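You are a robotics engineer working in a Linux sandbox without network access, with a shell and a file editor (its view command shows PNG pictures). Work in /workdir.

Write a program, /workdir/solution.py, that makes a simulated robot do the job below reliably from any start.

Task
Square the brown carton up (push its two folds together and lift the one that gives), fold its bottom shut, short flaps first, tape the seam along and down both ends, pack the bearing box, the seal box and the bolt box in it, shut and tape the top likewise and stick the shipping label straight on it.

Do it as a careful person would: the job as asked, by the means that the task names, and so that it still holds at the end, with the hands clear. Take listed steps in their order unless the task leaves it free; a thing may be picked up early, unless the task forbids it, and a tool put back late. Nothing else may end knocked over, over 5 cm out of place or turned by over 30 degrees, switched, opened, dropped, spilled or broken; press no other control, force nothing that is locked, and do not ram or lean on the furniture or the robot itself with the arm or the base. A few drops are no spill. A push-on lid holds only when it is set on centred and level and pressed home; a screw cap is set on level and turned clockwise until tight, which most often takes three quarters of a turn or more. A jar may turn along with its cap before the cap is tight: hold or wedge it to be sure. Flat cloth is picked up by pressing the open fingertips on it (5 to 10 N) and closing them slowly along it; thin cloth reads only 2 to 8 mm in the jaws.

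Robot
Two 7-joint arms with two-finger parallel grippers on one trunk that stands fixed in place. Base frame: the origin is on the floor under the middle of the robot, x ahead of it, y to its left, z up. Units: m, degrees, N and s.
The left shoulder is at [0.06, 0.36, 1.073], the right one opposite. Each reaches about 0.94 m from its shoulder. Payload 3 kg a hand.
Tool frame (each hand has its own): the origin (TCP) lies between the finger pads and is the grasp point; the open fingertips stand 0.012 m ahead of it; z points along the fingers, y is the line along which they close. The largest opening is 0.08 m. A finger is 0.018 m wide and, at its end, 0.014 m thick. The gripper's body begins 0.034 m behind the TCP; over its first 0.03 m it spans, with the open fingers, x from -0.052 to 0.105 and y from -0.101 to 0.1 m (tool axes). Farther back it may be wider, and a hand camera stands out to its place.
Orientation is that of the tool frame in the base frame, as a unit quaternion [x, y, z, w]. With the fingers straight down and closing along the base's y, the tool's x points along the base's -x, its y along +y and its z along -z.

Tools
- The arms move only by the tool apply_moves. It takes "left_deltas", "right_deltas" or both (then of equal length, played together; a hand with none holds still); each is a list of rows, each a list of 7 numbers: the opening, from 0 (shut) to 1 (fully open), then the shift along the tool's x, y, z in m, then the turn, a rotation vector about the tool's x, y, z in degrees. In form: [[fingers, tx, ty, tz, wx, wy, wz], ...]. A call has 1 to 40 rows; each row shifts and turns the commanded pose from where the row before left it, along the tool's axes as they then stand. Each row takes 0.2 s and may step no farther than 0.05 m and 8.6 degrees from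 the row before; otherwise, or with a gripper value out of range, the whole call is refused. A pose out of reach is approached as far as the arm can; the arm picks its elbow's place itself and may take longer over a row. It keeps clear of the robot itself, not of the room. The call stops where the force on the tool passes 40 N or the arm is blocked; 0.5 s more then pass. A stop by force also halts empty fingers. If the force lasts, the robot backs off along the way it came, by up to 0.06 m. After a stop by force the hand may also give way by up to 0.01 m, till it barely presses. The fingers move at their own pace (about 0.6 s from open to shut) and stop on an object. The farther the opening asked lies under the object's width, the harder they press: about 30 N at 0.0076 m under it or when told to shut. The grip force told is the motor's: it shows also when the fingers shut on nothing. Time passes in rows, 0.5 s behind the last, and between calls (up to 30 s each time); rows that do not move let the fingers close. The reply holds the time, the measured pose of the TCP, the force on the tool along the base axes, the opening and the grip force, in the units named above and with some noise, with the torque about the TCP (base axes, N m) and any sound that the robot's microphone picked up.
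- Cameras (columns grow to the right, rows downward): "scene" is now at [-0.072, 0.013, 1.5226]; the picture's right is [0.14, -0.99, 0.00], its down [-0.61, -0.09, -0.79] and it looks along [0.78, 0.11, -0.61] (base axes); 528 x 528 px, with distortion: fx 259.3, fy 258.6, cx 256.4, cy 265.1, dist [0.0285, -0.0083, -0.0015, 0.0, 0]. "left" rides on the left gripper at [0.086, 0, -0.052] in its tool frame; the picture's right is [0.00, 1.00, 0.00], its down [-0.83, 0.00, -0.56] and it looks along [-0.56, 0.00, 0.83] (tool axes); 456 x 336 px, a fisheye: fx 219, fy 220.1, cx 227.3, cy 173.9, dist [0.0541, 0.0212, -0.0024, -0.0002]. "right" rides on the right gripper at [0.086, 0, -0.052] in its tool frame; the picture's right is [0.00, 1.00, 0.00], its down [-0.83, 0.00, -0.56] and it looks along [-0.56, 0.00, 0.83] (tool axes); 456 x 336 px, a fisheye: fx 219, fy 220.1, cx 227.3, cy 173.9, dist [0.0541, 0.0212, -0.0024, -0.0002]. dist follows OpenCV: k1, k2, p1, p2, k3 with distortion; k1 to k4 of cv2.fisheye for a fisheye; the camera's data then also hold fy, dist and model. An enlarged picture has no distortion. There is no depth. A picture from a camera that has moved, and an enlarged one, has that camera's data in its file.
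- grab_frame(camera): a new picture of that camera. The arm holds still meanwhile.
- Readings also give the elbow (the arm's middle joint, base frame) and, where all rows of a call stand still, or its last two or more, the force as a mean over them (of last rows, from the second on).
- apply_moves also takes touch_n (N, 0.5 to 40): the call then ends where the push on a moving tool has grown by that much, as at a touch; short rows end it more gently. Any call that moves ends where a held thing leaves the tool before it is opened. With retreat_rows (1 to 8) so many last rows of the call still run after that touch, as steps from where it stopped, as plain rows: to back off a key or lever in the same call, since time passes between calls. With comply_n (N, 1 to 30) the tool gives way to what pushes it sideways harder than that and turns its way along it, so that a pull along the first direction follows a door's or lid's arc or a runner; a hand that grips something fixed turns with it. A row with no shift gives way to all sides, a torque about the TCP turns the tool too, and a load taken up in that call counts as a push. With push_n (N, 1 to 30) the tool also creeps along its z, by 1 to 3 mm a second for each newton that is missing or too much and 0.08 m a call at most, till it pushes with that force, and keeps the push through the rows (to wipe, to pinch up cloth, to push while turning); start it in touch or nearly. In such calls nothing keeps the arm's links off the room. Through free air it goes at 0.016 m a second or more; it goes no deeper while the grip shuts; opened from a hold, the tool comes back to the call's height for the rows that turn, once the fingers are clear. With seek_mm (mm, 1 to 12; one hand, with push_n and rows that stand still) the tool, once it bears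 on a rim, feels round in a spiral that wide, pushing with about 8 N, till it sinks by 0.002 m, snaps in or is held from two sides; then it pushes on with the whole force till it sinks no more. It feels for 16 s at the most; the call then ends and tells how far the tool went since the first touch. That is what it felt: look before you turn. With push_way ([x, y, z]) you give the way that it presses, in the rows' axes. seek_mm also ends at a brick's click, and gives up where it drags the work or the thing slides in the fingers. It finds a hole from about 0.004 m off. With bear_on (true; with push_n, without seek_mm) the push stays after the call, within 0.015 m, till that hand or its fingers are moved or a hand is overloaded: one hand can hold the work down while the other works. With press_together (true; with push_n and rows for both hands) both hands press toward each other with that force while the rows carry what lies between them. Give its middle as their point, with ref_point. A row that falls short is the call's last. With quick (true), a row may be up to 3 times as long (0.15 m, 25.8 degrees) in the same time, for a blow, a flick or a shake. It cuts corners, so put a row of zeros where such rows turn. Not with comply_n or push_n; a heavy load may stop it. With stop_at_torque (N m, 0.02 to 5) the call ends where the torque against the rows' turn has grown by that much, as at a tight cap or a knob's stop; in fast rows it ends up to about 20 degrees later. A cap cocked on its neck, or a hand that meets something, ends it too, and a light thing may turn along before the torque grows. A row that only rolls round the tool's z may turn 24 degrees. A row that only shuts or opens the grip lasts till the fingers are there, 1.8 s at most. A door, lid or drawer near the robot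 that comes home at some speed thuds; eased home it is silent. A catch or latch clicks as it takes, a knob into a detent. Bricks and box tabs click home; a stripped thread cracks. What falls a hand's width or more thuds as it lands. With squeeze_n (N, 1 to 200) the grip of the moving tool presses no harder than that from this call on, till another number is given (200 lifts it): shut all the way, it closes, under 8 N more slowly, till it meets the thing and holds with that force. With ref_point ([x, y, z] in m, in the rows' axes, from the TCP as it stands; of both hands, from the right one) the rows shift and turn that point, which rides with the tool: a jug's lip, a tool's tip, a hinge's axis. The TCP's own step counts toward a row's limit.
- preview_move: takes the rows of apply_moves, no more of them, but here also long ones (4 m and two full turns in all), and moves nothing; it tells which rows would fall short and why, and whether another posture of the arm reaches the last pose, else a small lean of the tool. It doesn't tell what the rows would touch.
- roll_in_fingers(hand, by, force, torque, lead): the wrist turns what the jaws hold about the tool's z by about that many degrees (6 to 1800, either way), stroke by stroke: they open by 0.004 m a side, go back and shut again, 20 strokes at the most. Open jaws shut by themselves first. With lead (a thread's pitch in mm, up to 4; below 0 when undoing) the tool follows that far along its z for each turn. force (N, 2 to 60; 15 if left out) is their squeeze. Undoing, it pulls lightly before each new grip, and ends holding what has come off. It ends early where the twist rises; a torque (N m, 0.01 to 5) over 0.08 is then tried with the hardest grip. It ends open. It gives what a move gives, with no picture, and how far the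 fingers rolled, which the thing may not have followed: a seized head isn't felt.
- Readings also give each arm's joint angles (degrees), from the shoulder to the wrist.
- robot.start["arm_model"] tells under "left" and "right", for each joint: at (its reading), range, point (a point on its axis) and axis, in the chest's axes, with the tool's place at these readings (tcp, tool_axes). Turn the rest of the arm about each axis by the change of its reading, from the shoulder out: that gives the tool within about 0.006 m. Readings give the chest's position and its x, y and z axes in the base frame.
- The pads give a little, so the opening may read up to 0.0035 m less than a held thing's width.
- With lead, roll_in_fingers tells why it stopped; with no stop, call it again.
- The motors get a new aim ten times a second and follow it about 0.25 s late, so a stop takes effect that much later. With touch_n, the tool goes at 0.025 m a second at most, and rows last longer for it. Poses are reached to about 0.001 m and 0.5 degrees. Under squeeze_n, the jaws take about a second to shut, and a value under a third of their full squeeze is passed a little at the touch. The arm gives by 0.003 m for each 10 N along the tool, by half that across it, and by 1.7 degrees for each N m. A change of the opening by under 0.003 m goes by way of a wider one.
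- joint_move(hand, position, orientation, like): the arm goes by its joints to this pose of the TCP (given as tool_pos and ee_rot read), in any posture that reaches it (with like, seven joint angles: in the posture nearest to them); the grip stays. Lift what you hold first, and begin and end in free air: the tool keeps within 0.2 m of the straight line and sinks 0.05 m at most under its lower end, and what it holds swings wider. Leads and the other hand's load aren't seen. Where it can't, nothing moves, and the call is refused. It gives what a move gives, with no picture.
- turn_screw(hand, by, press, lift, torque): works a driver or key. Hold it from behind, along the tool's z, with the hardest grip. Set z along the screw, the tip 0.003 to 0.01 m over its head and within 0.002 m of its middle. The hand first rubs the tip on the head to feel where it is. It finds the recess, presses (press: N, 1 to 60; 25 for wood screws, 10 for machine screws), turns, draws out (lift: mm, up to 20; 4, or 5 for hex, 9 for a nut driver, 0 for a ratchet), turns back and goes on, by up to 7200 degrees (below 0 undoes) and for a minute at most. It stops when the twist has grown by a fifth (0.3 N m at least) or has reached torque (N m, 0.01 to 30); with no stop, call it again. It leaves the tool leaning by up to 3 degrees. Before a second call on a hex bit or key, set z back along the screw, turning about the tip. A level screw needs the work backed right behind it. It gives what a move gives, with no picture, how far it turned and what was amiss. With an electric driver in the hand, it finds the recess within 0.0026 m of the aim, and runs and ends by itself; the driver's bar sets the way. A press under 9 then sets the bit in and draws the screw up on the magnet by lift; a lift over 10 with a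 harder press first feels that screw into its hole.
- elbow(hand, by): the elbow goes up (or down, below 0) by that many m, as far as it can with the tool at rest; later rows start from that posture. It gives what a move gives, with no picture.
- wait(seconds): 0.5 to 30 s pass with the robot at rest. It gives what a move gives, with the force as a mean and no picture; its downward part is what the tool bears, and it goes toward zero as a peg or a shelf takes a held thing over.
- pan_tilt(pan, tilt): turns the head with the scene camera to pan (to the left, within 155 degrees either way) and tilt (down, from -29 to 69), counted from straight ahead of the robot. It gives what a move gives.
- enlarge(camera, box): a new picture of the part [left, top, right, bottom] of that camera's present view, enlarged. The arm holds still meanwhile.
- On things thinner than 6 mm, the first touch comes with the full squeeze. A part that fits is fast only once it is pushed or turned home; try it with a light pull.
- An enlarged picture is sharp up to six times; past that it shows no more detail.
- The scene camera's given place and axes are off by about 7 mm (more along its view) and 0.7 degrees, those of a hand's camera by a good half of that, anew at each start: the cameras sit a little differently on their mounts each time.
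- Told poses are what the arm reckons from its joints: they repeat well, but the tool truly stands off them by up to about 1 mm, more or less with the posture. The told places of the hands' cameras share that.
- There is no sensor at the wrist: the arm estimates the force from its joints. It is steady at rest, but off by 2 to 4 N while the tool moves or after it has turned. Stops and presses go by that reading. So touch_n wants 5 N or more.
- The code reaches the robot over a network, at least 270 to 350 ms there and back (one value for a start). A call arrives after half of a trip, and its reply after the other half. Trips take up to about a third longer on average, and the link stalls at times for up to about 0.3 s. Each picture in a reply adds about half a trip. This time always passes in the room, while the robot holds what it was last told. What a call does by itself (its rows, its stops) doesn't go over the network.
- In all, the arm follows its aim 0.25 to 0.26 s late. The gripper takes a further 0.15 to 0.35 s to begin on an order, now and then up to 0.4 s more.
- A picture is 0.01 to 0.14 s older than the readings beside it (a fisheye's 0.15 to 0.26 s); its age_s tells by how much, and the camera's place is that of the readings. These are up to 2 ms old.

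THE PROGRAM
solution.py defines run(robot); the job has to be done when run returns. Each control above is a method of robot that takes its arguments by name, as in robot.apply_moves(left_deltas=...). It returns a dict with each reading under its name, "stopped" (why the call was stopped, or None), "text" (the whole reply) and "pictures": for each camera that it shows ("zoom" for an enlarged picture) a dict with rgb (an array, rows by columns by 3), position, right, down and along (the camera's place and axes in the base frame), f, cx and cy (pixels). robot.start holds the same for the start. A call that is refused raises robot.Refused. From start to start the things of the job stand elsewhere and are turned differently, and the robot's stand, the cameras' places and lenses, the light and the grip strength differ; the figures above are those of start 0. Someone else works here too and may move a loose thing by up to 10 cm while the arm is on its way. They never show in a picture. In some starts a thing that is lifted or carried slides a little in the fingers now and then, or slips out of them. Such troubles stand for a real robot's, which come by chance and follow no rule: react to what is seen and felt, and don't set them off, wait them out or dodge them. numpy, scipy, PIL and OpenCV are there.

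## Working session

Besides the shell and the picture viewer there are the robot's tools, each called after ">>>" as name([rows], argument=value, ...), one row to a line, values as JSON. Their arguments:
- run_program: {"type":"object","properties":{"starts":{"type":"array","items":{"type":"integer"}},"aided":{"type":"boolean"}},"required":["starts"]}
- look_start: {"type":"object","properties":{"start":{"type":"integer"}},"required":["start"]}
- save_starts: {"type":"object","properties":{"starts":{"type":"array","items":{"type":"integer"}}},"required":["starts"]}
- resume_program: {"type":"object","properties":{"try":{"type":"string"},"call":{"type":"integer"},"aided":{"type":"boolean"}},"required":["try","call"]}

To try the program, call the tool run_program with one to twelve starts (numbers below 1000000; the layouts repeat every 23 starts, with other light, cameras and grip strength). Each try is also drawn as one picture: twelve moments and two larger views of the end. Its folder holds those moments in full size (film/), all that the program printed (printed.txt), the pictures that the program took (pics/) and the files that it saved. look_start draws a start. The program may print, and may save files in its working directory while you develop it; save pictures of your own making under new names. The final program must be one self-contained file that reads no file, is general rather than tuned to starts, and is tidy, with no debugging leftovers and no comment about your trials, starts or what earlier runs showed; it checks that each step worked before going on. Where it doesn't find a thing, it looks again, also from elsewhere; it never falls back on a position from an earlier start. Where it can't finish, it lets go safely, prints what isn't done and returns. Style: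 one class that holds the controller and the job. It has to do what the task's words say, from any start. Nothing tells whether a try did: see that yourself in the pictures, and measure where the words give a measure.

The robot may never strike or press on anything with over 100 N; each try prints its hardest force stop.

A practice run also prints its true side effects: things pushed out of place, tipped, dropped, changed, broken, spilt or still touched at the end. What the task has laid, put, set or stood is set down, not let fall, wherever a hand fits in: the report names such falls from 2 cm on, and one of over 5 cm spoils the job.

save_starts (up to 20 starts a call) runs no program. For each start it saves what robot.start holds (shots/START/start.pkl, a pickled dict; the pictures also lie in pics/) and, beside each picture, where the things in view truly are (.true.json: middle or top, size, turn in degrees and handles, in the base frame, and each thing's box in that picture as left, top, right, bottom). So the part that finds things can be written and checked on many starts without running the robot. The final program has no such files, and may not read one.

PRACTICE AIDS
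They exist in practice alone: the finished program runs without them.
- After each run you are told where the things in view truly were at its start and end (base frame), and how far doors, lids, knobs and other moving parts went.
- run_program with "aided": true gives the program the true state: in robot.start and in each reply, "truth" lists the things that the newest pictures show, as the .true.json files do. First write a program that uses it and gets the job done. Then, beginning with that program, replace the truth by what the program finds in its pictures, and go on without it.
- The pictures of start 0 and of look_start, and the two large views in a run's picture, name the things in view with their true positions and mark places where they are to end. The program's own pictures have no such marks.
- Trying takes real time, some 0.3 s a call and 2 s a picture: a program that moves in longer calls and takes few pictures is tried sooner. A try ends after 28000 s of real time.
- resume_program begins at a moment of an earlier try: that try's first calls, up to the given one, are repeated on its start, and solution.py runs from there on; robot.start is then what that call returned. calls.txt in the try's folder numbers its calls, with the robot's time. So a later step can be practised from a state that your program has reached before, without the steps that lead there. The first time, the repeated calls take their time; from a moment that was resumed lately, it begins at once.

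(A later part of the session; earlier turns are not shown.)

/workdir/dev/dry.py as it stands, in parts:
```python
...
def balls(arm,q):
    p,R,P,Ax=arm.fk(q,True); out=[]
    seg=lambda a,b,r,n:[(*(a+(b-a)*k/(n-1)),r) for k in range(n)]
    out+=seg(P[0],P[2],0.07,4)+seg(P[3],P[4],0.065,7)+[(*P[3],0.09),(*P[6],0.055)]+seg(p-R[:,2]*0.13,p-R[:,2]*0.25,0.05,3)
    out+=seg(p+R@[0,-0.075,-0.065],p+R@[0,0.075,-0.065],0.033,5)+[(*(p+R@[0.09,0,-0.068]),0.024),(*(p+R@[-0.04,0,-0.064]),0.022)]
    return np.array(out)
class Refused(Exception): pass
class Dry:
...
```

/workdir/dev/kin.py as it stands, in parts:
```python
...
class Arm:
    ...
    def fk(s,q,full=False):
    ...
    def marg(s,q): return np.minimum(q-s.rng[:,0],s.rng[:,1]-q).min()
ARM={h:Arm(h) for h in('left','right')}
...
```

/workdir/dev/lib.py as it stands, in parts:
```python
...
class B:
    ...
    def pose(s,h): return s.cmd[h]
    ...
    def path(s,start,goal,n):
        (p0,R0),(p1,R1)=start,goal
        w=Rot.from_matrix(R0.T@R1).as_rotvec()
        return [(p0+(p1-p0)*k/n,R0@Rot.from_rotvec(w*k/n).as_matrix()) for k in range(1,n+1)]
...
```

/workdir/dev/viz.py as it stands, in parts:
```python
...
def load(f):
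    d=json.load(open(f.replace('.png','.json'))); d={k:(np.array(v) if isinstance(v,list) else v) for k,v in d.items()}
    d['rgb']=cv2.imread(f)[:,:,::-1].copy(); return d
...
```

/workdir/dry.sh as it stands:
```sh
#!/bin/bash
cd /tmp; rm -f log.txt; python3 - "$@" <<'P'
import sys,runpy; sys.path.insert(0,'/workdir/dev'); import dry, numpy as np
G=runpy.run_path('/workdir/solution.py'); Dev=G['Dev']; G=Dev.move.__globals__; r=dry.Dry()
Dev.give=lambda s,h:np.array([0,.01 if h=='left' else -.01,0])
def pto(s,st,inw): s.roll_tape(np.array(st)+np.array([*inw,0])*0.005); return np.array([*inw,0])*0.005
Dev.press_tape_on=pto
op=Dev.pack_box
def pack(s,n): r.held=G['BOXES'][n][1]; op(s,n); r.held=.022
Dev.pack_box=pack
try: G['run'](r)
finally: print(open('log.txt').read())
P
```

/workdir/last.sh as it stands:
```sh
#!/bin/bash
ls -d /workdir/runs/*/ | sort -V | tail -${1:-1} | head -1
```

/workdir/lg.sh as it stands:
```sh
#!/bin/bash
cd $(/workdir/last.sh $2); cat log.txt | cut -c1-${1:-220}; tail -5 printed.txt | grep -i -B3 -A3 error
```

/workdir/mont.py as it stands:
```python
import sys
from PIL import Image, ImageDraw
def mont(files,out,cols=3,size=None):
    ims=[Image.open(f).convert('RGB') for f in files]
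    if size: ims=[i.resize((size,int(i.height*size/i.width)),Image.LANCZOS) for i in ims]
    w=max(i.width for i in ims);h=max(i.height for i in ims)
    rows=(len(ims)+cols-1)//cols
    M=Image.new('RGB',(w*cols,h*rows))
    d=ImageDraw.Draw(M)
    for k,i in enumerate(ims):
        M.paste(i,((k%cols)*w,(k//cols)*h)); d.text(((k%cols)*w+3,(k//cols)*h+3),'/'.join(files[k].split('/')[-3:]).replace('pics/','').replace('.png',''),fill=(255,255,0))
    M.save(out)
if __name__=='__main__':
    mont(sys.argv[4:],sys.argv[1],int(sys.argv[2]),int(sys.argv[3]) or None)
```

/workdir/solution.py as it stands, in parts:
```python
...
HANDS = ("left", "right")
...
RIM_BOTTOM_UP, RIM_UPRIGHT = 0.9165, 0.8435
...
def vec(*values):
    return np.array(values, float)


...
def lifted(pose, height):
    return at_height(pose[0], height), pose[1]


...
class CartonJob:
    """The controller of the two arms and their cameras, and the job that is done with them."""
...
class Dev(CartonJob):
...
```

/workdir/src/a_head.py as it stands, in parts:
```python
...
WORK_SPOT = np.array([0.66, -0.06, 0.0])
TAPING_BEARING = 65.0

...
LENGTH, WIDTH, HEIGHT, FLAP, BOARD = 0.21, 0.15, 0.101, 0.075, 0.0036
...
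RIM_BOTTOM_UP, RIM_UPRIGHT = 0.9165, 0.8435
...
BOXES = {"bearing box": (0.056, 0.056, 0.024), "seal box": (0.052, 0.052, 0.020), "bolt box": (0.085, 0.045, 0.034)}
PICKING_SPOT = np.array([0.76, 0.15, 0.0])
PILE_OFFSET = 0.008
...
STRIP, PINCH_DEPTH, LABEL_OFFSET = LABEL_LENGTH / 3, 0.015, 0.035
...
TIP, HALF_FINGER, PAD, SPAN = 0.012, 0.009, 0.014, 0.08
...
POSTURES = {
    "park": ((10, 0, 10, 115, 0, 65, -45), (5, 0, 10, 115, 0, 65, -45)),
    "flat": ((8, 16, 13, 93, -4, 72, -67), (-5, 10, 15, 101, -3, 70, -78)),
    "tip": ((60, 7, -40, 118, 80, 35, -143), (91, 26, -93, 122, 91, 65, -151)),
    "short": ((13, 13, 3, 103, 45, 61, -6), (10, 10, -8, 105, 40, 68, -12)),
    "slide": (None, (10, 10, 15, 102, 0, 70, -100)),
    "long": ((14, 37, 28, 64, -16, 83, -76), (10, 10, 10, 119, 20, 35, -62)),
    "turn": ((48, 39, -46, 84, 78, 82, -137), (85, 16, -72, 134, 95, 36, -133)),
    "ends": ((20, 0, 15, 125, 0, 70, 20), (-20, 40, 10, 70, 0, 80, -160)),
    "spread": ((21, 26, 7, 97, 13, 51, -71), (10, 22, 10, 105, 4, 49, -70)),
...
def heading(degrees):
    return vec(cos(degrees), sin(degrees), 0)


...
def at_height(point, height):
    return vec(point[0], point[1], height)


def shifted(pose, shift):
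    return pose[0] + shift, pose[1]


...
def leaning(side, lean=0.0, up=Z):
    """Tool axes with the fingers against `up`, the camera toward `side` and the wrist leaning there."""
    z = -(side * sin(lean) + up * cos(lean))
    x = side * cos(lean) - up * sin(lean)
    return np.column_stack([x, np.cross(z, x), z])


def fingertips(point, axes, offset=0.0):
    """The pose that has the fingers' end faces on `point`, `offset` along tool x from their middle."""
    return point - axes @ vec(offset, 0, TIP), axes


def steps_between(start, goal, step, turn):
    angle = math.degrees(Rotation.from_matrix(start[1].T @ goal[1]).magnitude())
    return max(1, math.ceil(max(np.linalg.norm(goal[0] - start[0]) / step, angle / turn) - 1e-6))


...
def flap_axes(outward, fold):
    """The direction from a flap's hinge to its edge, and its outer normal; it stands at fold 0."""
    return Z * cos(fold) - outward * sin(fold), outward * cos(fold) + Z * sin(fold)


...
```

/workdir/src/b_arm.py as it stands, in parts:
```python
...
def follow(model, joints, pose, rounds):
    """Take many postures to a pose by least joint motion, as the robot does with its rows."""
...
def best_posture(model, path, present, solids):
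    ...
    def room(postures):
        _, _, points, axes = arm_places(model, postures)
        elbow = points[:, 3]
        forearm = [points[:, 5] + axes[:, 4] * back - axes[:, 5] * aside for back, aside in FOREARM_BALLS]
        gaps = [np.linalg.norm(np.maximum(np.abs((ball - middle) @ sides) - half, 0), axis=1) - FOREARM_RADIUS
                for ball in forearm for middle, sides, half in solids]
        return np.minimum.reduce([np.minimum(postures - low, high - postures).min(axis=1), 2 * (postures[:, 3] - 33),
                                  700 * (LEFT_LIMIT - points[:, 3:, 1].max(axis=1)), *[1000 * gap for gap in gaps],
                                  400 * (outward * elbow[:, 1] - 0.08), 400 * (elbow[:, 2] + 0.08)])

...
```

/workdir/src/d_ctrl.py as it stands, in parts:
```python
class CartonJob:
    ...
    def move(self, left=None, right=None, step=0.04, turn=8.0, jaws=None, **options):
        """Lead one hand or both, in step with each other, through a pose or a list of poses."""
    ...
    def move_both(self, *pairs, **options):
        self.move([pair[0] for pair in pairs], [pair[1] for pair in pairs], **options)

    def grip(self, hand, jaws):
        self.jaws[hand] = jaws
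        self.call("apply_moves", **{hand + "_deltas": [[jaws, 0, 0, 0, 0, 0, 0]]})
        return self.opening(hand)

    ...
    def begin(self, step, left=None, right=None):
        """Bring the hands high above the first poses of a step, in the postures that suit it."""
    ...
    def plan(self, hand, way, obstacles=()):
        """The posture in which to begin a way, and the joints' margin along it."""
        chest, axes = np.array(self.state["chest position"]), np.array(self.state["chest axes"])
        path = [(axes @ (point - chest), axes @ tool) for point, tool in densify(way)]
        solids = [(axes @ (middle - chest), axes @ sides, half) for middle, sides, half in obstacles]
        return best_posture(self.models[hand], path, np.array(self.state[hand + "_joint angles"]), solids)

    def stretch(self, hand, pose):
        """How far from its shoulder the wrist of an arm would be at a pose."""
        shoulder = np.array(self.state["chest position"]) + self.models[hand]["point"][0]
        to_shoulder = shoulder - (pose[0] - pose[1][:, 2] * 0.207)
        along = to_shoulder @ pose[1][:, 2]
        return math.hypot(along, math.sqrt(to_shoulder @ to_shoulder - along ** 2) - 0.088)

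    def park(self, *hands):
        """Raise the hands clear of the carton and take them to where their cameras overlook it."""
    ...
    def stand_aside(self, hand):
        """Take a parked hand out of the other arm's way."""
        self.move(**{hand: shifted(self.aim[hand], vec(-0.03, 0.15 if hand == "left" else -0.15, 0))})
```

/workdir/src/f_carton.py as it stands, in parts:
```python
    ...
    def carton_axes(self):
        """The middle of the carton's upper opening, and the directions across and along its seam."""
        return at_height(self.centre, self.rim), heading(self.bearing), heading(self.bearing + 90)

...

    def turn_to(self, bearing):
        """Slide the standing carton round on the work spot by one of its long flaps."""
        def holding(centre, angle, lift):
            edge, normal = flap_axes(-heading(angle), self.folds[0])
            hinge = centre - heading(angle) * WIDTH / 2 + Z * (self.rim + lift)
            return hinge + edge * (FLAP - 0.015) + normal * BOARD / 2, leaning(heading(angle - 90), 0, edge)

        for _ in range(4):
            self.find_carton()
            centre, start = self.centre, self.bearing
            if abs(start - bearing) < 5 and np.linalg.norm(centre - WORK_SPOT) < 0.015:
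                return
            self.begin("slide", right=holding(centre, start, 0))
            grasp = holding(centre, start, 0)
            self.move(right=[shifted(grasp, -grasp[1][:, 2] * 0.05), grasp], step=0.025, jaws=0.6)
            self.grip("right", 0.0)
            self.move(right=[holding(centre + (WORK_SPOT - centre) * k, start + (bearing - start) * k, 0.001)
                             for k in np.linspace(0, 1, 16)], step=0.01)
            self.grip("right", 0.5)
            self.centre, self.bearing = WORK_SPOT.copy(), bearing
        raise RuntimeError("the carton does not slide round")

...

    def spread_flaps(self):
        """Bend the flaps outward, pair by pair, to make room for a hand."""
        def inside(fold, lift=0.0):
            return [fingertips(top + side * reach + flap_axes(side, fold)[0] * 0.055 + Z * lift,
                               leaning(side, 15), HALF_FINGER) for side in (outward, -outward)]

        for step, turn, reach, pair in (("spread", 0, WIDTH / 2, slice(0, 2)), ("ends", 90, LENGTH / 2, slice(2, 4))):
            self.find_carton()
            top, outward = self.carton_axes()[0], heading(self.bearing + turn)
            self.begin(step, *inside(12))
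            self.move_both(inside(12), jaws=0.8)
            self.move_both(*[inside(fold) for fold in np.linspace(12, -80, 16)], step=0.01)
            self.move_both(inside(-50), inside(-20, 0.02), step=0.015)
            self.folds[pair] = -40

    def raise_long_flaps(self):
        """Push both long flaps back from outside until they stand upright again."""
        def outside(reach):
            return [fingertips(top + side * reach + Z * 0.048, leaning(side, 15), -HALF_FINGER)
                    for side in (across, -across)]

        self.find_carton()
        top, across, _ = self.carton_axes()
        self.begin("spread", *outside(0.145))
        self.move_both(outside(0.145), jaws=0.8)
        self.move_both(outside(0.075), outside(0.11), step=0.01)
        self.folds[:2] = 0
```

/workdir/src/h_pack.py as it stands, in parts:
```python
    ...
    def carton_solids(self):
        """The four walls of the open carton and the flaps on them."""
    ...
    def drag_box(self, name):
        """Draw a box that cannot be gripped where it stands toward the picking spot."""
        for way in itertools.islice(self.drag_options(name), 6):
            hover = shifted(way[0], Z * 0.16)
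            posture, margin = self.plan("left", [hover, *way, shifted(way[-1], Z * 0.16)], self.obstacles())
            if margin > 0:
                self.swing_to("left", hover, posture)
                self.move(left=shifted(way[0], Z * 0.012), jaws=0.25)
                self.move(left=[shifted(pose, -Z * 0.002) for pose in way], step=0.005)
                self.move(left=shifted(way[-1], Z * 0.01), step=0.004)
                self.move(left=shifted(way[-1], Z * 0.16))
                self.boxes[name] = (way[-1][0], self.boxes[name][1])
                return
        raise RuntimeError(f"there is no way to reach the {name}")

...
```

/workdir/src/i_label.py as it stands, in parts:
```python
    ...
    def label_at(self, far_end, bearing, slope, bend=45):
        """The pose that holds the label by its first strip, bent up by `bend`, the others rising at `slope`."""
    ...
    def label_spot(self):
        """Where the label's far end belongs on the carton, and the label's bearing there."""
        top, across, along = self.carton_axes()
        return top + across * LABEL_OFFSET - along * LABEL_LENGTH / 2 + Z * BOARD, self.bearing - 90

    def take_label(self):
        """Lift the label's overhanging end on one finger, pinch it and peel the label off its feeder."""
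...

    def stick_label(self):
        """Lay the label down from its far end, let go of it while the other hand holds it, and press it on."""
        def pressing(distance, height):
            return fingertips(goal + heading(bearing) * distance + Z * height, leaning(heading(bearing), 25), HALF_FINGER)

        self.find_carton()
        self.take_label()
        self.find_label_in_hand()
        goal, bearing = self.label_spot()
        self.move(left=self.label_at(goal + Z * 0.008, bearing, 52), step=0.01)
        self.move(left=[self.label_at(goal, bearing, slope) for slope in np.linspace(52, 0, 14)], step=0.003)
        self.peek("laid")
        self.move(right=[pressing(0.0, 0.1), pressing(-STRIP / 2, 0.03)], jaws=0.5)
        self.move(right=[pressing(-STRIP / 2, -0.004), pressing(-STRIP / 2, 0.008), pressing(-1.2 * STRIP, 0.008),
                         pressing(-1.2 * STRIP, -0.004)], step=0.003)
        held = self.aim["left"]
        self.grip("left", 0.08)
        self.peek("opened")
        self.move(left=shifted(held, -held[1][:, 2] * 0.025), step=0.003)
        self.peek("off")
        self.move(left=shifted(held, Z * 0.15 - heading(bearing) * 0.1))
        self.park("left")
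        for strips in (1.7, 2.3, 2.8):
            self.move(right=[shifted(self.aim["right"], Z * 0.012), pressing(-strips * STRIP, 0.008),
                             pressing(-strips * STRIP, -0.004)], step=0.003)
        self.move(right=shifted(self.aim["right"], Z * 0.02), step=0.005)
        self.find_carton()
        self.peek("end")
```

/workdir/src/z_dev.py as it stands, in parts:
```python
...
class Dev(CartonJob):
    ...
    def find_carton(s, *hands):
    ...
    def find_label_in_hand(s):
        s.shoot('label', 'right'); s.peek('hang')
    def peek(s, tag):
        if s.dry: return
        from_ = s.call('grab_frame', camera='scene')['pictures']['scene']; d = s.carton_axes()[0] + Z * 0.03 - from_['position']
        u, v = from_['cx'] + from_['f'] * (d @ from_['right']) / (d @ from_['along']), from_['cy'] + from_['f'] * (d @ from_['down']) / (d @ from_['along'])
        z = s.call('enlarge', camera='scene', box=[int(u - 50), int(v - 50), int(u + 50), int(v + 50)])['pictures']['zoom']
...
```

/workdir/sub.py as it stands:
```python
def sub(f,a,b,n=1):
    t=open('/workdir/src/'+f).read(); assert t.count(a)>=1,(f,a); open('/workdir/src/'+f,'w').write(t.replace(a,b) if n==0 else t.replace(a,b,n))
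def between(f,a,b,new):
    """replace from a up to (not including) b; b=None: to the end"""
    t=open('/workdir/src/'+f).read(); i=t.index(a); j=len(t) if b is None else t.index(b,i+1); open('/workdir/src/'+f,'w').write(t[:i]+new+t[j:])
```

```bash
cd /workdir; python3 - <<'E'
from sub import *
between('f_carton.py','    def spread_flaps','    def raise_long_flaps','''    def spread_flaps(self):
        """Bend the flaps outward, pair by pair, to make room for a hand."""
        def inside(fold, lift=0.0):
            return [fingertips(top + side * reach + flap_axes(side, fold)[0] * 0.055 + Z * lift,
                               leaning(side, lean), HALF_FINGER) for side, lean in zip((outward, -outward), leans)]

        for step, turn, reach, leans in (("spread", 0, WIDTH / 2, (15, 15)), ("ends", 90, LENGTH / 2, (25, -10))):
            self.find_carton()
            top, outward = self.carton_axes()[0], heading(self.bearing + turn)
            start = 22 if turn else 14
            self.begin(step, *inside(start))
            self.move_both(inside(start), jaws=0.8)
            self.move_both(*[inside(fold) for fold in np.linspace(start, -80, 16)], step=0.01)
            self.move_both(inside(-50), inside(-20, 0.02), step=0.015)
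            self.folds[turn // 45:turn // 45 + 2] = -40

''')
sub('a_head.py','((20, 0, 15, 125, 0, 70, 20), (-20, 40, 10, 70, 0, 80, -160))','((34, 5, 8, 112, -30, 50, 63), (-12, 40, 55, 77, -45, 75, -135))')
between('i_label.py','    def stick_label',None,'''    def stick_label(self):
        """Lay the label down from its far end, let go of it while the other hand holds it, and press it on."""
        def pressing(distance, height):
            return fingertips(goal - heading(bearing) * distance + Z * height, leaning(heading(bearing - 10), 27),
                              HALF_FINGER)

        self.find_carton()
        self.stand_aside("right")
        self.take_label()
        self.find_label_in_hand()
        goal, bearing = self.label_spot()
        self.move(left=self.label_at(goal + Z * 0.008, bearing, 52), step=0.01)
        self.move(left=[self.label_at(goal, bearing, slope) for slope in np.linspace(52, 0, 14)], step=0.003)
        self.peek("laid")
        self.move(right=[shifted(pressing(-0.02, 0.12), -Y * 0.05), pressing(0.0, 0.04)], jaws=0.3)
        self.move(right=[pressing(0.025, 0.008), pressing(0.025, -0.004)], step=0.004)
        held = self.aim["left"]
        self.grip("left", 0.08)
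        self.peek("opened")
        self.move(left=shifted(held, -held[1][:, 2] * 0.025), step=0.003)
        self.peek("off")
        self.move(left=shifted(held, Z * 0.15 - heading(bearing) * 0.1))
        self.park("left")
        for strips in (1.5, 2.3, 2.8):
            self.move(right=[shifted(self.aim["right"], Z * 0.012), pressing(strips * STRIP, 0.008),
                             pressing(strips * STRIP, -0.004)], step=0.003)
        self.move(right=shifted(self.aim["right"], Z * 0.02), step=0.005)
        self.find_carton()
        self.peek("end")
''')
E
./build.py;  ./dry.sh | cut -c1-180 | sed -n '/== 7/,$p' | grep -v HANDS.fold_long | grep -v -E "^(tape_seam|pto|pack_box)" | tail -70
```

```text
== 7 turning the carton upright t=263.3999999999951
== 8 spreading the top flaps t=301.29999999999336
== 9 packing the bearing box t=325.4999999999923
    plan left [-49  31  65 111 -56  73 -52] margin 16 cpu 0.2
== 10 packing the seal box t=350.29999999999126
park:398             marg L36(j4) R41(j4) q4 42/133 q6 109/59 ely 0.19 gap 163 err 0 | [21,62,51,42,-60,109,-41] [-3,-15,-1,133,8,59,-68] hh inf
    plan left [ 11  20   7 106 -31  65 -59] margin 25 cpu 0.2
== 11 packing the bolt box t=372.8999999999903
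park:398             marg L38(j4) R41(j4) q4 44/133 q6 101/59 ely 0.17 gap 162 err 0 | [35,54,12,44,-29,101,-48] [-3,-15,-1,133,8,59,-68] hh inf
    plan left [  -5   63   33   55  -40   40 -164] margin 17 cpu 0.1
drag_box:805         marg L19(j2) R41(j4) q4 45/133 q6 32/59 ely 0.34 gap 516 err 0 | [-1,80,29,45,-42,32,-165] [-3,-15,-1,133,8,59,-68] hh inf
drag_box:806         marg L17(j2) R41(j4) q4 42/133 q6 32/59 ely 0.33 gap 510 err 0 | [-3,70,33,57,-36,61,-167] [-3,-15,-1,133,8,59,-68] hh inf
    plan left [ -4  73  73  41 -80 101 -60] margin 7 cpu 0.1
== 12 raising the top flaps t=406.49999999998886
== 13 folding the short top flaps t=415.1999999999885
== 14 folding the long top flaps t=454.3999999999873
fold_long_flap:590   marg L47(j6) R50(j6) q4 117/112 q6 14/17 ely 0.26 gap 3 err 0 | [31,31,4,117,-21,14,29] [-2,35,25,112,56,17,-102] hh 14
fold_long_flap:591   marg L47(j6) R51(j6) q4 117/113 q6 14/18 ely 0.23 gap 7 err 0 | [31,31,4,117,-21,14,29] [-6,25,23,117,54,25,-100] hh 49
== 15 taping the top t=501.39999999998514
    plan right [-24  27  26  97 -13  59  -4] margin 19 cpu 0.2
      HANDS tape_seam:700 17
      HANDS tape_seam:702 20
== 16 sticking the label on t=627.4000000000045
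    plan left [-21  23  16 114 -99   0   1] margin 24 cpu 0.2
    plan left [ 57  33 -52 115 102  11  13] margin 11 cpu 0.2
take_label:875       marg L24(j5) R41(j4) q4 105/133 q6 1/59 ely 0.46 gap 580 err 0 | [-29,43,29,105,-140,13,32] [-3,-15,-1,133,8,59,-68] hh inf
take_label:876       marg L25(j5) R41(j4) q4 96/133 q6 9/59 ely 0.46 gap 580 err 0 | [-24,47,24,96,-132,9,24] [-3,-15,-1,133,8,59,-68] hh inf
      HANDS stick_label:896 21
stick_label:896      marg L42(j5) R39(j4) q4 106/45 q6 14/59 ely 0.31 gap 30 err 0 | [3,38,27,106,-122,14,21] [13,58,11,53,13,85,-127] hh 21
      HANDS stick_label:897 13
stick_label:897      marg L42(j5) R41(j2) q4 106/54 q6 14/76 ely 0.31 gap 10 err 0 | [3,38,27,106,-122,14,21] [14,56,11,64,13,76,-128] hh 19
== 17 end t=691.7000000000139
```

>>> run_program(starts=[9], aided=true)

```text
start 9: the program ran to its end; ended at 462 s after 190 calls; force stops 0; side effects: none; picture: runs/056_start9/film.png
truly, at the start (base frame, m): bearing box middle [0.65, 0.34, 0.752], turned -93.0 degrees; brown carton inside top [0.685, 0.06, 0.818], turned -90.0 degrees; seal box middle [0.66, 0.24, 0.75], turned -86.0 degrees; bolt box middle [0.91, 0.175, 0.757], turned -93.0 degrees; shipping label middle [0.815, 0.335, 0.815], turned -90.0 degrees; brown carton back bottom flap middle [0.641, -0.09, 0.751], turned to 0.0 degrees (shut 90.0, open 0.0); brown carton right bottom flap middle [0.645, -0.12, 0.744], turned to -0.0 degrees (shut 90.0, open 0.0); brown carton front bottom flap middle [0.641, 0.06, 0.742], turned to 0.0 degrees (shut 90.0, open 0.0); brown carton left bottom flap middle [0.645, 0.09, 0.748], turned to 0.0 degrees (shut 90.0, open 0.0); brown carton back wall middle [0.73, -0.09, 0.751],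 turned to 178.0 degrees (shut 90.0, open 0.0); brown carton left wall middle [0.73, 0.09, 0.748], turned to 2.0 degrees (shut 90.0, open 0.0); brown carton back top flap middle [0.819, -0.09, 0.751], turned to 0.0 degrees (shut 90.0, open 0.0); brown carton front top flap middle [0.819, 0.06, 0.742], turned to 0.0 degrees (shut 90.0, open 0.0); brown carton left top flap middle [0.815, 0.09, 0.748], turned to 0.0 degrees (shut 90.0, open 0.0); blue tape gun middle [0.754, -0.356, 0.769], turned 10.0 degrees
truly, at the end (base frame, m): brown carton middle [0.66, -0.137, 0.792], turned 179.0 degrees; bearing box middle [0.65, 0.34, 0.752], turned -93.0 degrees; brown carton inside top [0.661, -0.06, 0.748], turned 179.0 degrees; seal box middle [0.66, 0.24, 0.75], turned -86.0 degrees; bolt box middle [0.91, 0.175, 0.757], turned -93.0 degrees; shipping label middle [0.815, 0.335, 0.815], turned -90.0 degrees; brown carton left top flap middle [0.765, -0.062, 0.877], turned to 0.1 degrees (shut 90.0, open 0.0); brown carton right top flap middle [0.551, -0.058, 0.877], turned to 0.0 degrees (shut 90.0, open 0.0); brown carton back top flap middle [0.657, 0.041, 0.873], turned to -38.4 degrees (shut 90.0, open 0.0); brown carton front top flap middle [0.659, -0.16, 0.873], turned to -38.5 degrees (shut 90.0, open 0.0); brown carton left wall middle [0.765, -0.062, 0.792], turned to 87.5 degrees (shut 90.0, open 0.0); brown carton right wall middle [0.551, -0.057, 0.792], turned to 87.5 degrees (shut 90.0, open 0.0); brown carton back wall middle [0.657, 0.017, 0.792], turned to 92.5 degrees (shut 90.0, open 0.0); brown carton left bottom flap middle [0.727, -0.063, 0.745], turned to 89.8 degrees (shut 90.0, open 0.0); brown carton right bottom flap middle [0.59, -0.057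, 0.745], turned to 89.8 degrees (shut 90.0, open 0.0); brown carton back bottom flap middle [0.656, -0.021, 0.742], turned to 90.0 degrees (shut 90.0, open 0.0)
truly, parts that move: brown carton back bottom flap turns from 90 (shut) to 0 (open) degrees: 0 at the start, -0.2 to 90.3 on the way, 90 at the end; brown carton right bottom flap turns from 90 (shut) to 0 (open) degrees: -0 at the start, -0 to 110.2 on the way, 89.8 at the end; brown carton front bottom flap turns from 90 (shut) to 0 (open) degrees: 0 at the start, -0.1 to 90.4 on the way, 90.1 at the end; brown carton left bottom flap turns from 90 (shut) to 0 (open) degrees: 0 at the start, 0 to 108.8 on the way, 89.8 at the end; brown carton back wall turns from 90 (shut) to 0 (open) degrees: 178 at the start, 45 to 178 on the way, 92.5 at the end; brown carton left wall turns from 90 (shut) to 0 (open) degrees: 2 at the start, 2 to 135 on the way, 87.5 at the end; brown carton back top flap turns from 90 (shut) to 0 (open) degrees: 0 at the start, -78.2 to 1.3 on the way, -38.4 at the end; brown carton front top flap turns from 90 (shut) to 0 (open) degrees: 0 at the start, -78.8 to 3.2 on the way, -38.5 at the end
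rips 14
```

```bash
cd /workdir; ./lg.sh 200 | grep -E "^==|FAIL|TEXT|stand |PEEK|plan" | grep -v "heard: rip" | cut -c1-190; cat $(./last.sh)/printed.txt | head
```

```text
== 0 bringing the carton to the work spot t=0.0
== 1 opening the carton t=31.8
== 2 squaring its corners t=74.5
== 3 standing it bottom up t=98.2
== 4 folding the short bottom flaps t=120.9
    stand [ 0.6603 -0.06    0.    ] 0.0 z [0.816 0.917 0.917] shear 90.1 folds [0.1 0.  0.  0. ]
== 5 folding the long bottom flaps t=158.2
    stand [ 0.662  -0.0586  0.    ] -0.5729386976834737 z [0.816 0.917 0.917] shear 89.8 folds [ 0.1  0.  64.9 65.7]
    stand [ 0.6635 -0.062   0.    ] 65.22485943116808 z [0.816 0.917 0.816 0.917] shear 87.2 folds [-0.   0.  64.8 65.7]
== 6 taping the bottom t=222.5
    stand [ 0.6627 -0.0643  0.    ] 64.46256560936368 z [0.816 0.917 0.816 0.917] shear 87.6 folds [90.  90.  89.7 89.7]
    plan right [-31  29  34  97 -18  60  -1] margin 15 cpu 0.3
      TEXT ['heard: snap']
== 7 turning the carton upright t=366.9
    stand [ 0.663  -0.0665  0.    ] 65.22485943116808 z [0.816 0.917 0.816 0.917] shear 87.5 folds [90.2 90.2 89.9 89.9]
== 8 spreading the top flaps t=417.1
    stand [ 0.6585 -0.06    0.    ] 88.8542371618249 z [0.843 0.742 0.843 0.742] shear 87.5 folds [ 0.9 -0.2  0.1  0. ]
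    stand [ 0.6585 -0.06    0.    ] 88.8542371618249 z [0.843 0.742 0.843 0.742] shear 87.5 folds [-38.5 -38.4   0.1   0. ]
      TEXT ['left hand out of reach, approached as far as the arm can: row 3 (row 3: the arm would meet the other arm; short by 0.032 m and 0.0 degrees)']
FAILED a pose was out of reach {'left': array([ 29,  11,  11, 116, -30,  36,  59]), 'right': array([ -21,   54,   71,   80,  -59,   75, -128])}
rips 14
```

```bash
cd /workdir; ./lg.sh 200 | tail -8; cat > /tmp/t.py <<'E'
import sys,pickle; sys.path.insert(0,'/workdir/dev'); import dry, numpy as np
from kin import ARM
np.set_printoptions(precision=3,suppress=True)
s=pickle.load(open('/workdir/shots/9/start.pkl','rb')); print({k:v for k,v in s['arm_model']['right'].items() if k in('axis','at','mirrored')}, list(s['arm_model']['right']))
q={'left':np.array([29,11,11,116,-30,36,59.]),'right':np.array([-21,54,71,80,-59,75,-128.])}
for h in q:
    p,R,P,A=ARM[h].fk(q[h],True); print(h,'tcp',p,'el',P[3],'wr',P[5],'j7',P[6],'ax6',A[5])
a,b=[dry.balls(ARM[h],q[h]) for h in q]; g=np.linalg.norm(a[:,None,:3]-b[None,:,:3],axis=2)-a[:,None,3]-b[None,:,3]; i,j=np.unravel_index(g.argmin(),g.shape); print(g.min(),i,j,a[i],b[j])
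E
python3 /tmp/t.py; ls $(./last.sh)/pics | tail -3
```

```text
  park:398             t444 | l [ 660   28 1013] e[-0.3  0.2 -0.7] F[-2  7  4] o64 | r [ 657 -149 1013] e[ 0.2 -0.5 -0.5] F[0 0 5] o64 w87.5[-38.5,-38.4,0.1,0.0]
  park:405             t449 | l [ 565  105 1094] e[0.2 0.3 0.2] F[-3  4  3] o80 | r [ 565 -224 1093] e[-0.3  0.  -0.1] F[2 1 4] o80 w87.5[-38.5,-38.4,0.1,0.0]
    stand [ 0.6585 -0.06    0.    ] 88.8542371618249 z [0.843 0.742 0.843 0.742] shear 87.5 folds [-38.5 -38.4   0.1   0. ]
  spread_flaps:609     jm left [ 24   5   8 125 -27  32  52]
  spread_flaps:609     jm right [ -24   34   50   93  -34   59 -143]
      TEXT ['left hand out of reach, approached as far as the arm can: row 3 (row 3: the arm would meet the other arm; short by 0.032 m and 0.0 degrees)']
  spread_flaps:609     t460 | l [ 578  -27 1033] e[0. 0. 0.] F[-1  2 -1] o80 | r [ 732  -62 1033] e[0. 0. 0.] F[2 0 6] o80 w87.5[-38.5,-38.4,0.1,0.0]
FAILED a pose was out of reach {'left': array([ 29,  11,  11, 116, -30,  36,  59]), 'right': array([ -21,   54,   71,   80,  -59,   75, -128])}
{'at': [27.54, 5.67, 5.03, 125.12, -0.66, 49.26, 32.98], 'axis': [[0.0, 0.0, 1.0], [-0.4623, 0.8867, 0.0], [0.0875, 0.0456, 0.9951], [-0.5379, 0.843, 0.0087], [0.6355, 0.4122, -0.6529], [-0.5442, 0.839, 0.0], [-0.0003, -0.0002, -1.0]]} ['at', 'range', 'point', 'axis', 'slides', 'tcp', 'tool_axes']
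left tcp [ 0.572 -0.035  1.037] el [0.175 0.278 1.368] wr [0.445 0.045 1.204] j7 [ 0.529 -0.033  1.127] ax6 [0.793 0.484 0.369]
right tcp [ 0.732 -0.064  1.033] el [ 0.341 -0.384  1.237] wr [ 0.641 -0.131  1.228] j7 [ 0.714 -0.063  1.132] ax6 [-0.768  0.625 -0.141]
0.058965733784850094 16 9 [ 0.541 -0.109  1.095  0.033] [ 0.591 -0.173  1.23   0.065]
227_left.png
228_right.json
228_right.png
```

```bash
cd /workdir; d=$(./last.sh); ls $d/film | tail -4; python3 mont.py /tmp/m.png 3 520 $(ls $d/film/* | tail -2) $d/pics/226_scene.png
```

```text
08_274s.png
09_344s.png
10_402s.png
11_462s.png
```

View /tmp/m.png

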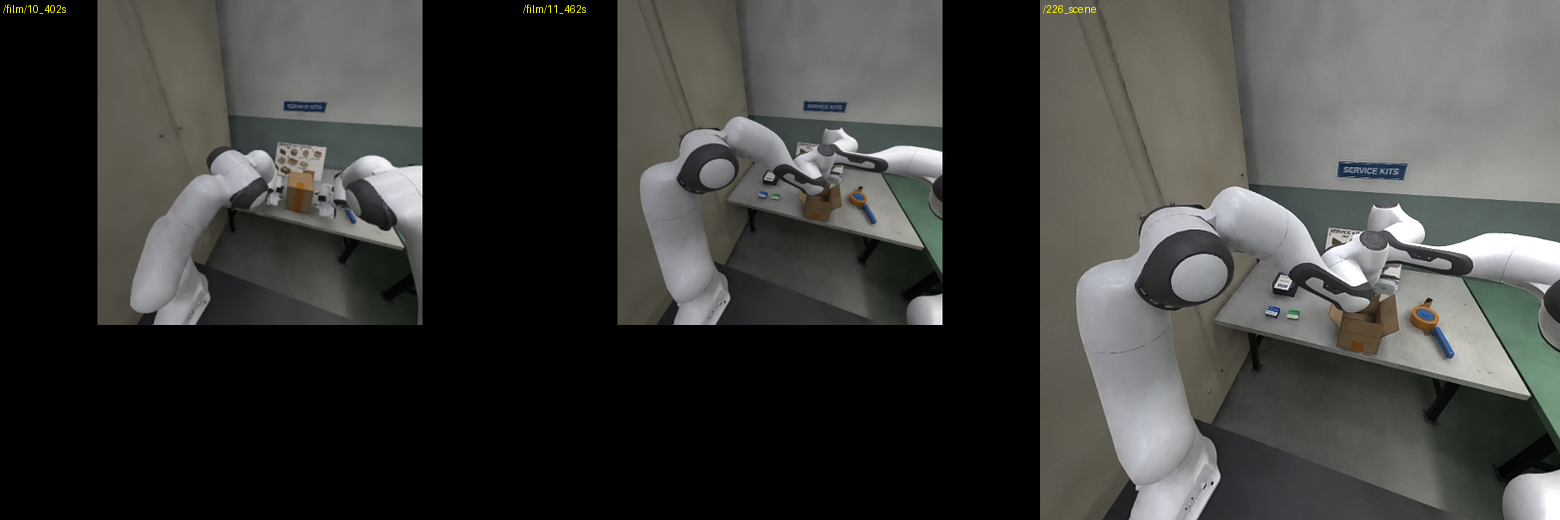

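```bash
cd /workdir; python3 - <<'E'
from sub import *
sub('b_arm.py','- axes[:, 5] * aside for','- axes[:, 5] * aside * outward for')
t=open('dev/dry.py').read()
t=t.replace("    return np.array(out)","    g=np.sign(P[0][1]); out+=[(*(P[5]+Ax[4]*b-Ax[5]*a*g),0.056) for b,a in((0,.045),(0,.09),(.07,.07),(.14,.05))]\n    return np.array(out)")
open('dev/dry.py','w').write(t)
E
cat > dev/pair.py <<'E'
import sys,runpy,itertools; sys.path.insert(0,'/workdir/dev'); import dry, numpy as np
from kin import ARM
G=runpy.run_path('/workdir/solution.py'); Dev=G['Dev']; G=Dev.move.__globals__; globals().update(G)
r=dry.Dry(); s=CartonJob(r); s.rim=RIM_UPRIGHT; s.bearing=90
def cands(hand,pose):
    m=s.models[hand]; low,high=np.array(m['range']).T
    seeds=np.random.default_rng(0).uniform(np.maximum(low,[-100,-40,-120,60,-150,-20,-200]),np.minimum(high,[100,90,120,150,150,140,110]),(300,7))
    j,miss=follow(m,seeds,(pose[0]-vec(0,0,1.073),pose[1]),40); j=j[miss<.0005]; return j[np.unique(np.round(j/14),axis=0,return_index=True)[1]]
def track(h,q,way):
    B=[];M=99
    for p,R in way:
        q,e=dry.step(ARM[h],q,p,R); P=ARM[h].fk(q,True)[2]; B.append(dry.balls(ARM[h],q)); M=min(M,ARM[h].marg(q),2*(q[3]-33),30-15000*e,700*(.5-P[3][1]),400*(P[3][2]-.99),400*(abs(P[3][1])-.1))
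    return M,np.array(B)
def pair(ways):
    C=[[(q,*track(h,q,w)) for q in cands(h,w[0])] for h,w in zip(HANDS,ways)]; C=[[c for c in k if c[1]>12] for k in C]
    out=[]
    for a in C[0]:
        for b in C[1]:
            g=1000*(np.linalg.norm(a[2][:,:,None,:3]-b[2][:,None,:,:3],axis=3)-a[2][:,:,None,3]-b[2][:,None,:,3]).min()
            out.append((round(min(a[1],b[1],g/2)-.01*np.abs(a[0][[0,2,4]]).sum()-.01*np.abs(b[0][[0,2,4]]).sum()),round(g),round(a[1]),round(b[1]),a[0].round().astype(int).tolist(),b[0].round().astype(int).tolist()))
    return max(out,default=None)
E
cat > /tmp/t.py <<'E'
exec(open('/workdir/dev/pair.py').read())
top=s.carton_axes()[0]
for leans,st in(((25,-10),22),((25,0),15),((25,-10),15),((35,0),15),((15,0),15)):
    def inside(fold): return [fingertips(top+side*LENGTH/2+flap_axes(side,fold)[0]*.055,leaning(side,l),HALF_FINGER) for side,l in zip((-X,X),leans)]
    hov=[lifted(p,s.rim+.19) for p in inside(st)]
    ways=[[shifted(hov[i],Y*y*(1-2*i)) for y in(.1,.07,.035)]+[lifted(inside(st)[i],s.rim+z) for z in(.19,.15,.11,.08)]+[inside(f)[i] for f in np.linspace(st,-80,8)] for i in(0,1)]
    print(leans,st,pair(ways))
E
python3 /tmp/t.py; ./dry.sh | grep -v -E "HANDS|plan" | awk '{for(i=1;i<=NF;i++) if($i=="gap" && $(i+1)<15) print $1,$(i+1)}'
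```

```text
(25, -10) 22 (-10, -18, 30, 30, [55, 5, -22, 125, -23, 31, 51], [19, 24, -2, 94, -3, 53, -162])
(25, 0) 15 None
(25, -10) 15 (-6, -11, 30, 30, [35, 4, -2, 126, -26, 31, 54], [12, 25, 6, 92, -7, 54, -159])
(35, 0) 15 None
(15, 0) 15 None
turn_to:528 -3
fold_long_flap:582 -18
fold_long_flap:584 -24
fold_long_flap:585 10
fold_long_flap:586 14
fold_long_flap:588 2
fold_long_flap:590 3
fold_long_flap:591 7
spread_flaps:609 -5
spread_flaps:610 -16
spread_flaps:611 -16
spread_flaps:609 -30
spread_flaps:610 -30
spread_flaps:611 -29
park:398 5
turn_to:528 4
fold_long_flap:577 13
fold_long_flap:579 12
fold_long_flap:582 -28
fold_long_flap:584 -34
fold_long_flap:585 0
fold_long_flap:586 5
fold_long_flap:588 6
fold_long_flap:590 0
fold_long_flap:591 7
stick_label:897 10
```

```bash
cd /workdir; sed -i 's/((0,.045),(0,.09),(.07,.07),(.14,.05))/((0,.04),(0,.075),(.07,.06),(.14,.04))/' dev/dry.py; cat >> dev/pair.py <<'E'
def record(step,rim,bearing,folds,every=3):
    G['log']=lambda *a:None
    r=dry.Dry(); j=Dev(r); j.rim,j.bearing,j.folds=rim,bearing,vec(*folds); W=[]
    note=r.note; jm=r.joint_move
    def n(): note(); W.append((r.cmd['left'],r.cmd['right']))
    def m(**k): o=jm(**k); W.clear(); W.append((r.cmd['left'],r.cmd['right'])); return o
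    r.note,r.joint_move=n,m; step(j); K=[W[0]]
    for w in W[1:]:
        if max(steps_between(a,b,.025,7) for a,b in zip(K[-1],w))>1 or w is W[-1]: K.append(w)
    return [[w[i] for w in K] for i in(0,1)]
def judge(ways,qs):
    T=[]
    for h,q,w in zip(HANDS,qs,ways):
        j,_=follow(s.models[h],np.array([q],float),(w[0][0]-vec(0,0,1.073),w[0][1]),40); T.append(track(h,j[0],w))
    a,b=T[0][1],T[1][1]; g=1000*(np.linalg.norm(a[:,:,None,:3]-b[:,None,:,:3],axis=3)-a[:,:,None,3]-b[:,None,:,3]); hand=np.zeros(g.shape[1:],bool); hand[16:23,16:23]=1
    return round(T[0][0]),round(T[1][0]),round(g[:,~hand].min())
def pair2(WW):
    """same like-postures for several recordings; hand-hand gaps are left out"""
    C=[]
    for i,h in enumerate(HANDS):
        C.append([])
        for q in cands(h,WW[0][i][0]):
            T=[track(h,follow(s.models[h],q[None],(W[i][0][0]-vec(0,0,1.073),W[i][0][1]),40)[0][0],W[i]) for W in WW]
            if min(t[0] for t in T)>10: C[-1].append((q,min(t[0] for t in T),np.concatenate([t[1] for t in T])))
    out=[]; hand=np.zeros((27,27),bool); hand[16:23,16:23]=1
    for a in C[0]:
        for b in C[1]:
            g=1000*(np.linalg.norm(a[2][:,:,None,:3]-b[2][:,None,:,:3],axis=3)-a[2][:,:,None,3]-b[2][:,None,:,3])[:,~hand].min()
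            out.append((round(min(a[1],b[1],g/2+10)-.01*np.abs(a[0][[0,2,4]]).sum()-.01*np.abs(b[0][[0,2,4]]).sum(),1),round(g),round(a[1]),round(b[1]),a[0].round().astype(int).tolist(),b[0].round().astype(int).tolist()))
    return sorted(out,reverse=True)[:3]
E
cat > /tmp/t.py <<'E'
exec(open('/workdir/dev/pair.py').read())
WW=[record(Dev.fold_long_flaps,RIM_BOTTOM_UP,65,(0,0,60,60)),record(Dev.fold_long_flaps,RIM_UPRIGHT,65,(-15,-15,60,60))]
print('long',[judge(W,POSTURES['long']) for W in WW]); print(*pair2(WW),sep='\n')
WW=[record(Dev.spread_flaps,RIM_UPRIGHT,90,(0,0,0,0))]
print('ends',[judge(W,POSTURES['ends']) for W in WW]); print(*pair2(WW),sep='\n')
WW=[record(Dev.raise_long_flaps,RIM_UPRIGHT,90,(0,0,0,0))]
print('raise',[judge(W,POSTURES['spread']) for W in WW]); print(*pair2(WW),sep='\n')
WW=[record(Dev.fold_short_flaps,RIM_BOTTOM_UP,0,(0,0,0,0)),record(Dev.fold_short_flaps,RIM_UPRIGHT,0,(0,0,-40,-40))]
print('short',[judge(W,POSTURES['short']) for W in WW])
E
time python3 /tmp/t.py
```

```text
long [(30, 30, -17), (30, 30, -26)]
(np.float64(16.3), 18, 30, 20, [-7, 28, 40, 81, -18, 77, -81], [81, 26, -87, 112, 60, 68, -94])
(np.float64(16.3), 18, 30, 20, [-8, 28, 41, 81, -19, 77, -80], [81, 26, -87, 112, 60, 68, -94])
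(np.float64(16.2), 18, 30, 20, [-6, 28, 39, 82, -17, 77, -81], [81, 26, -87, 112, 60, 68, -94])
ends [(30, 30, -19)]
(np.float64(1.7), -11, 30, 13, [32, 5, 1, 125, -26, 32, 53], [-38, 76, 97, 88, -84, 91, -128])
(np.float64(1.7), -11, 30, 13, [23, 5, 10, 125, -28, 32, 54], [-38, 76, 97, 88, -84, 91, -128])
(np.float64(1.7), -11, 30, 13, [13, 5, 20, 125, -29, 32, 55], [-38, 76, 97, 88, -84, 91, -128])
raise [(30, 30, 89)]
(np.float64(29.4), 93, 30, 30, [-2, 14, 15, 108, 14, 56, -85], [0, 11, 0, 110, 17, 60, -99])
(np.float64(29.3), 99, 30, 30, [-10, 14, 24, 109, 11, 56, -83], [0, 11, 0, 110, 17, 60, -99])
(np.float64(29.3), 97, 30, 30, [-7, 14, 20, 108, 12, 56, -84], [0, 11, 0, 110, 17, 60, -99])
short [(30, 30, 110), (30, 30, 103)]
real	0m38.286s
user	0m36.948s
sys	0m1.278s
```

```bash
cd /workdir; cat > /tmp/t.py <<'E'
exec(open('/workdir/dev/pair.py').read())
for b in (78,65):
    WW=[record(Dev.spread_flaps,RIM_UPRIGHT,b,(0,0,0,0))]
    print('ends',b,pair2(WW)[0])
for b in (100,90,78,65):
    s.bearing=b; s.folds=vec(-38,-38,-38,-38); top,across,_=s.carton_axes()
    place=(at_height(top+across*.008,.7436+.025),leaning(across,-26))
    print(b,s.plan('left',[lifted(place,s.rim+.135),place],s.carton_solids()),s.stretch('left',place))
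E
time python3 /tmp/t.py
```

```text
ends 78 (np.float64(10.0), 5, 30, 15, [25, 3, 5, 129, -19, 26, 34], [-39, 73, 95, 89, -82, 91, -117])
ends 65 (np.float64(18.4), 23, 30, 21, [29, 2, -1, 131, -4, 22, 7], [-41, 66, 90, 91, -76, 87, -105])
100 (array([ 47.3516,  67.5979, -28.3592,  26.7301,   7.1805, 106.6155, -47.5355]), np.float64(-13.43087479115652)) 0.7157452926534935
90 (array([ 17.7822,  67.8715,  62.1131,  43.1915, -70.4829, 109.8389, -37.537 ]), np.float64(13.934501018613508)) 0.7047112126643614
78 (array([  9.6492,  70.4832,  75.3554,  54.5454, -83.2978, 109.5032, -43.3682]), np.float64(7.790691791921995)) 0.6898079272970726
65 (array([  5.7726,  64.1492,  68.9177,  64.4181, -77.9813, 100.2921, -52.2138]), np.float64(1.6054319803114754)) 0.6724668032476587
real	0m10.652s
user	0m10.677s
sys	0m0.096s
```

```bash
cd /workdir; python3 - <<'E'
from sub import *
between('f_carton.py','    def spread_flaps','    def raise_long_flaps','''    def spread_flaps(self):
        """Bend the flaps outward, pair by pair, to make room for a hand."""
        def inside(fold, lift=0.0):
            return [fingertips(top + side * reach + flap_axes(side, fold)[0] * 0.055 + Z * lift,
                               leaning(side, 15), HALF_FINGER) for side in (outward, -outward)]

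        for bearing, spot, reach, pair in ((0, WORK_SPOT, LENGTH / 2, [2, 3]), (90, PACKING_SPOT, WIDTH / 2, [0, 1])):
            self.turn_to(bearing, spot)
            top, outward = self.carton_axes()[0], heading(self.bearing + 90 - bearing)
            self.begin("spread", *inside(14))
            self.move_both(inside(14), jaws=0.8)
            self.move_both(*[inside(fold) for fold in np.linspace(14, -80, 16)], step=0.01)
            self.move_both(inside(-50), inside(-20, 0.02), step=0.015)
            self.folds[pair] = -40

''')
sub('a_head.py','''    "ends": ((34, 5, 8, 112, -30, 50, 63), (-12, 40, 55, 77, -45, 75, -135)),\n''','')
sub('a_head.py','((14, 37, 28, 64, -16, 83, -76), (10, 10, 10, 119, 20, 35, -62))','((-7, 28, 40, 81, -18, 77, -81), (81, 26, -87, 112, 60, 68, -94))')
sub('a_head.py','TAPING_BEARING =','PACKING_SPOT = np.array([0.648, -0.052, 0.0])\nTAPING_BEARING =')
sub('f_carton.py','def turn_to(self, bearing):','def turn_to(self, bearing, spot=WORK_SPOT):')
sub('f_carton.py','np.linalg.norm(centre - WORK_SPOT) < 0.015:','np.linalg.norm(centre - spot) < 0.012:')
sub('f_carton.py','holding(centre + (WORK_SPOT - centre) * k, start','holding(centre + (spot - centre) * k, start')
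sub('f_carton.py','self.centre, self.bearing = WORK_SPOT.copy(), bearing','self.centre, self.bearing = spot.copy(), bearing')
sub('f_carton.py','round on the work spot by','round and onto a spot by')
E
./build.py;  ./dry.sh | grep -v -E "HANDS" | awk '/plan|FAIL/{print} {for(i=1;i<=NF;i++) if($i=="gap" && ($(i+1)<5 || $(i+3)>0)) print $1,$3,$4,"gap",$(i+1),"err",$(i+3)}'; ./build.py --from 56 8
```

```text
fold_long_flap:590 L57(j6) R57(j2) gap 3 err 0
    plan right [-31  29  34  97 -18  60  -1] margin 15 cpu 0.2
    plan left [-48  30  63 112 -56  72 -53] margin 19 cpu 0.2
    plan left [ 11  20   7 106 -31  65 -59] margin 25 cpu 0.2
    plan left [  -7   65   39   54  -47   42 -162] margin 16 cpu 0.1
    plan left [14 49  0 59 17 70 95] margin 1 cpu 0.2
fold_long_flap:590 L48(j6) R51(j2) gap 3 err 0
    plan right [-24  27  26  97 -13  59  -4] margin 19 cpu 0.2
    plan left [-21  23  16 114 -99   0   1] margin 24 cpu 0.2
    plan left [ 57  33 -52 115 102  11  13] margin 11 cpu 0.2
resume 056_start9 call ['166', '417.1', 's', 'apply_moves']
```

```bash
cd /workdir; python3 - <<'E'
from sub import *
sub('a_head.py','PICKING_SPOT = np.array([0.76, 0.15, 0.0])','PICKING_SPOT = np.array([0.73, 0.20, 0.0])')
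sub('h_pack.py','''                if margin > 0:
                    break''','''                if margin > 5:
                    break''')
E
./build.py --from 56 8
```

```text
resume 056_start9 call ['166', '417.1', 's', 'apply_moves']
```

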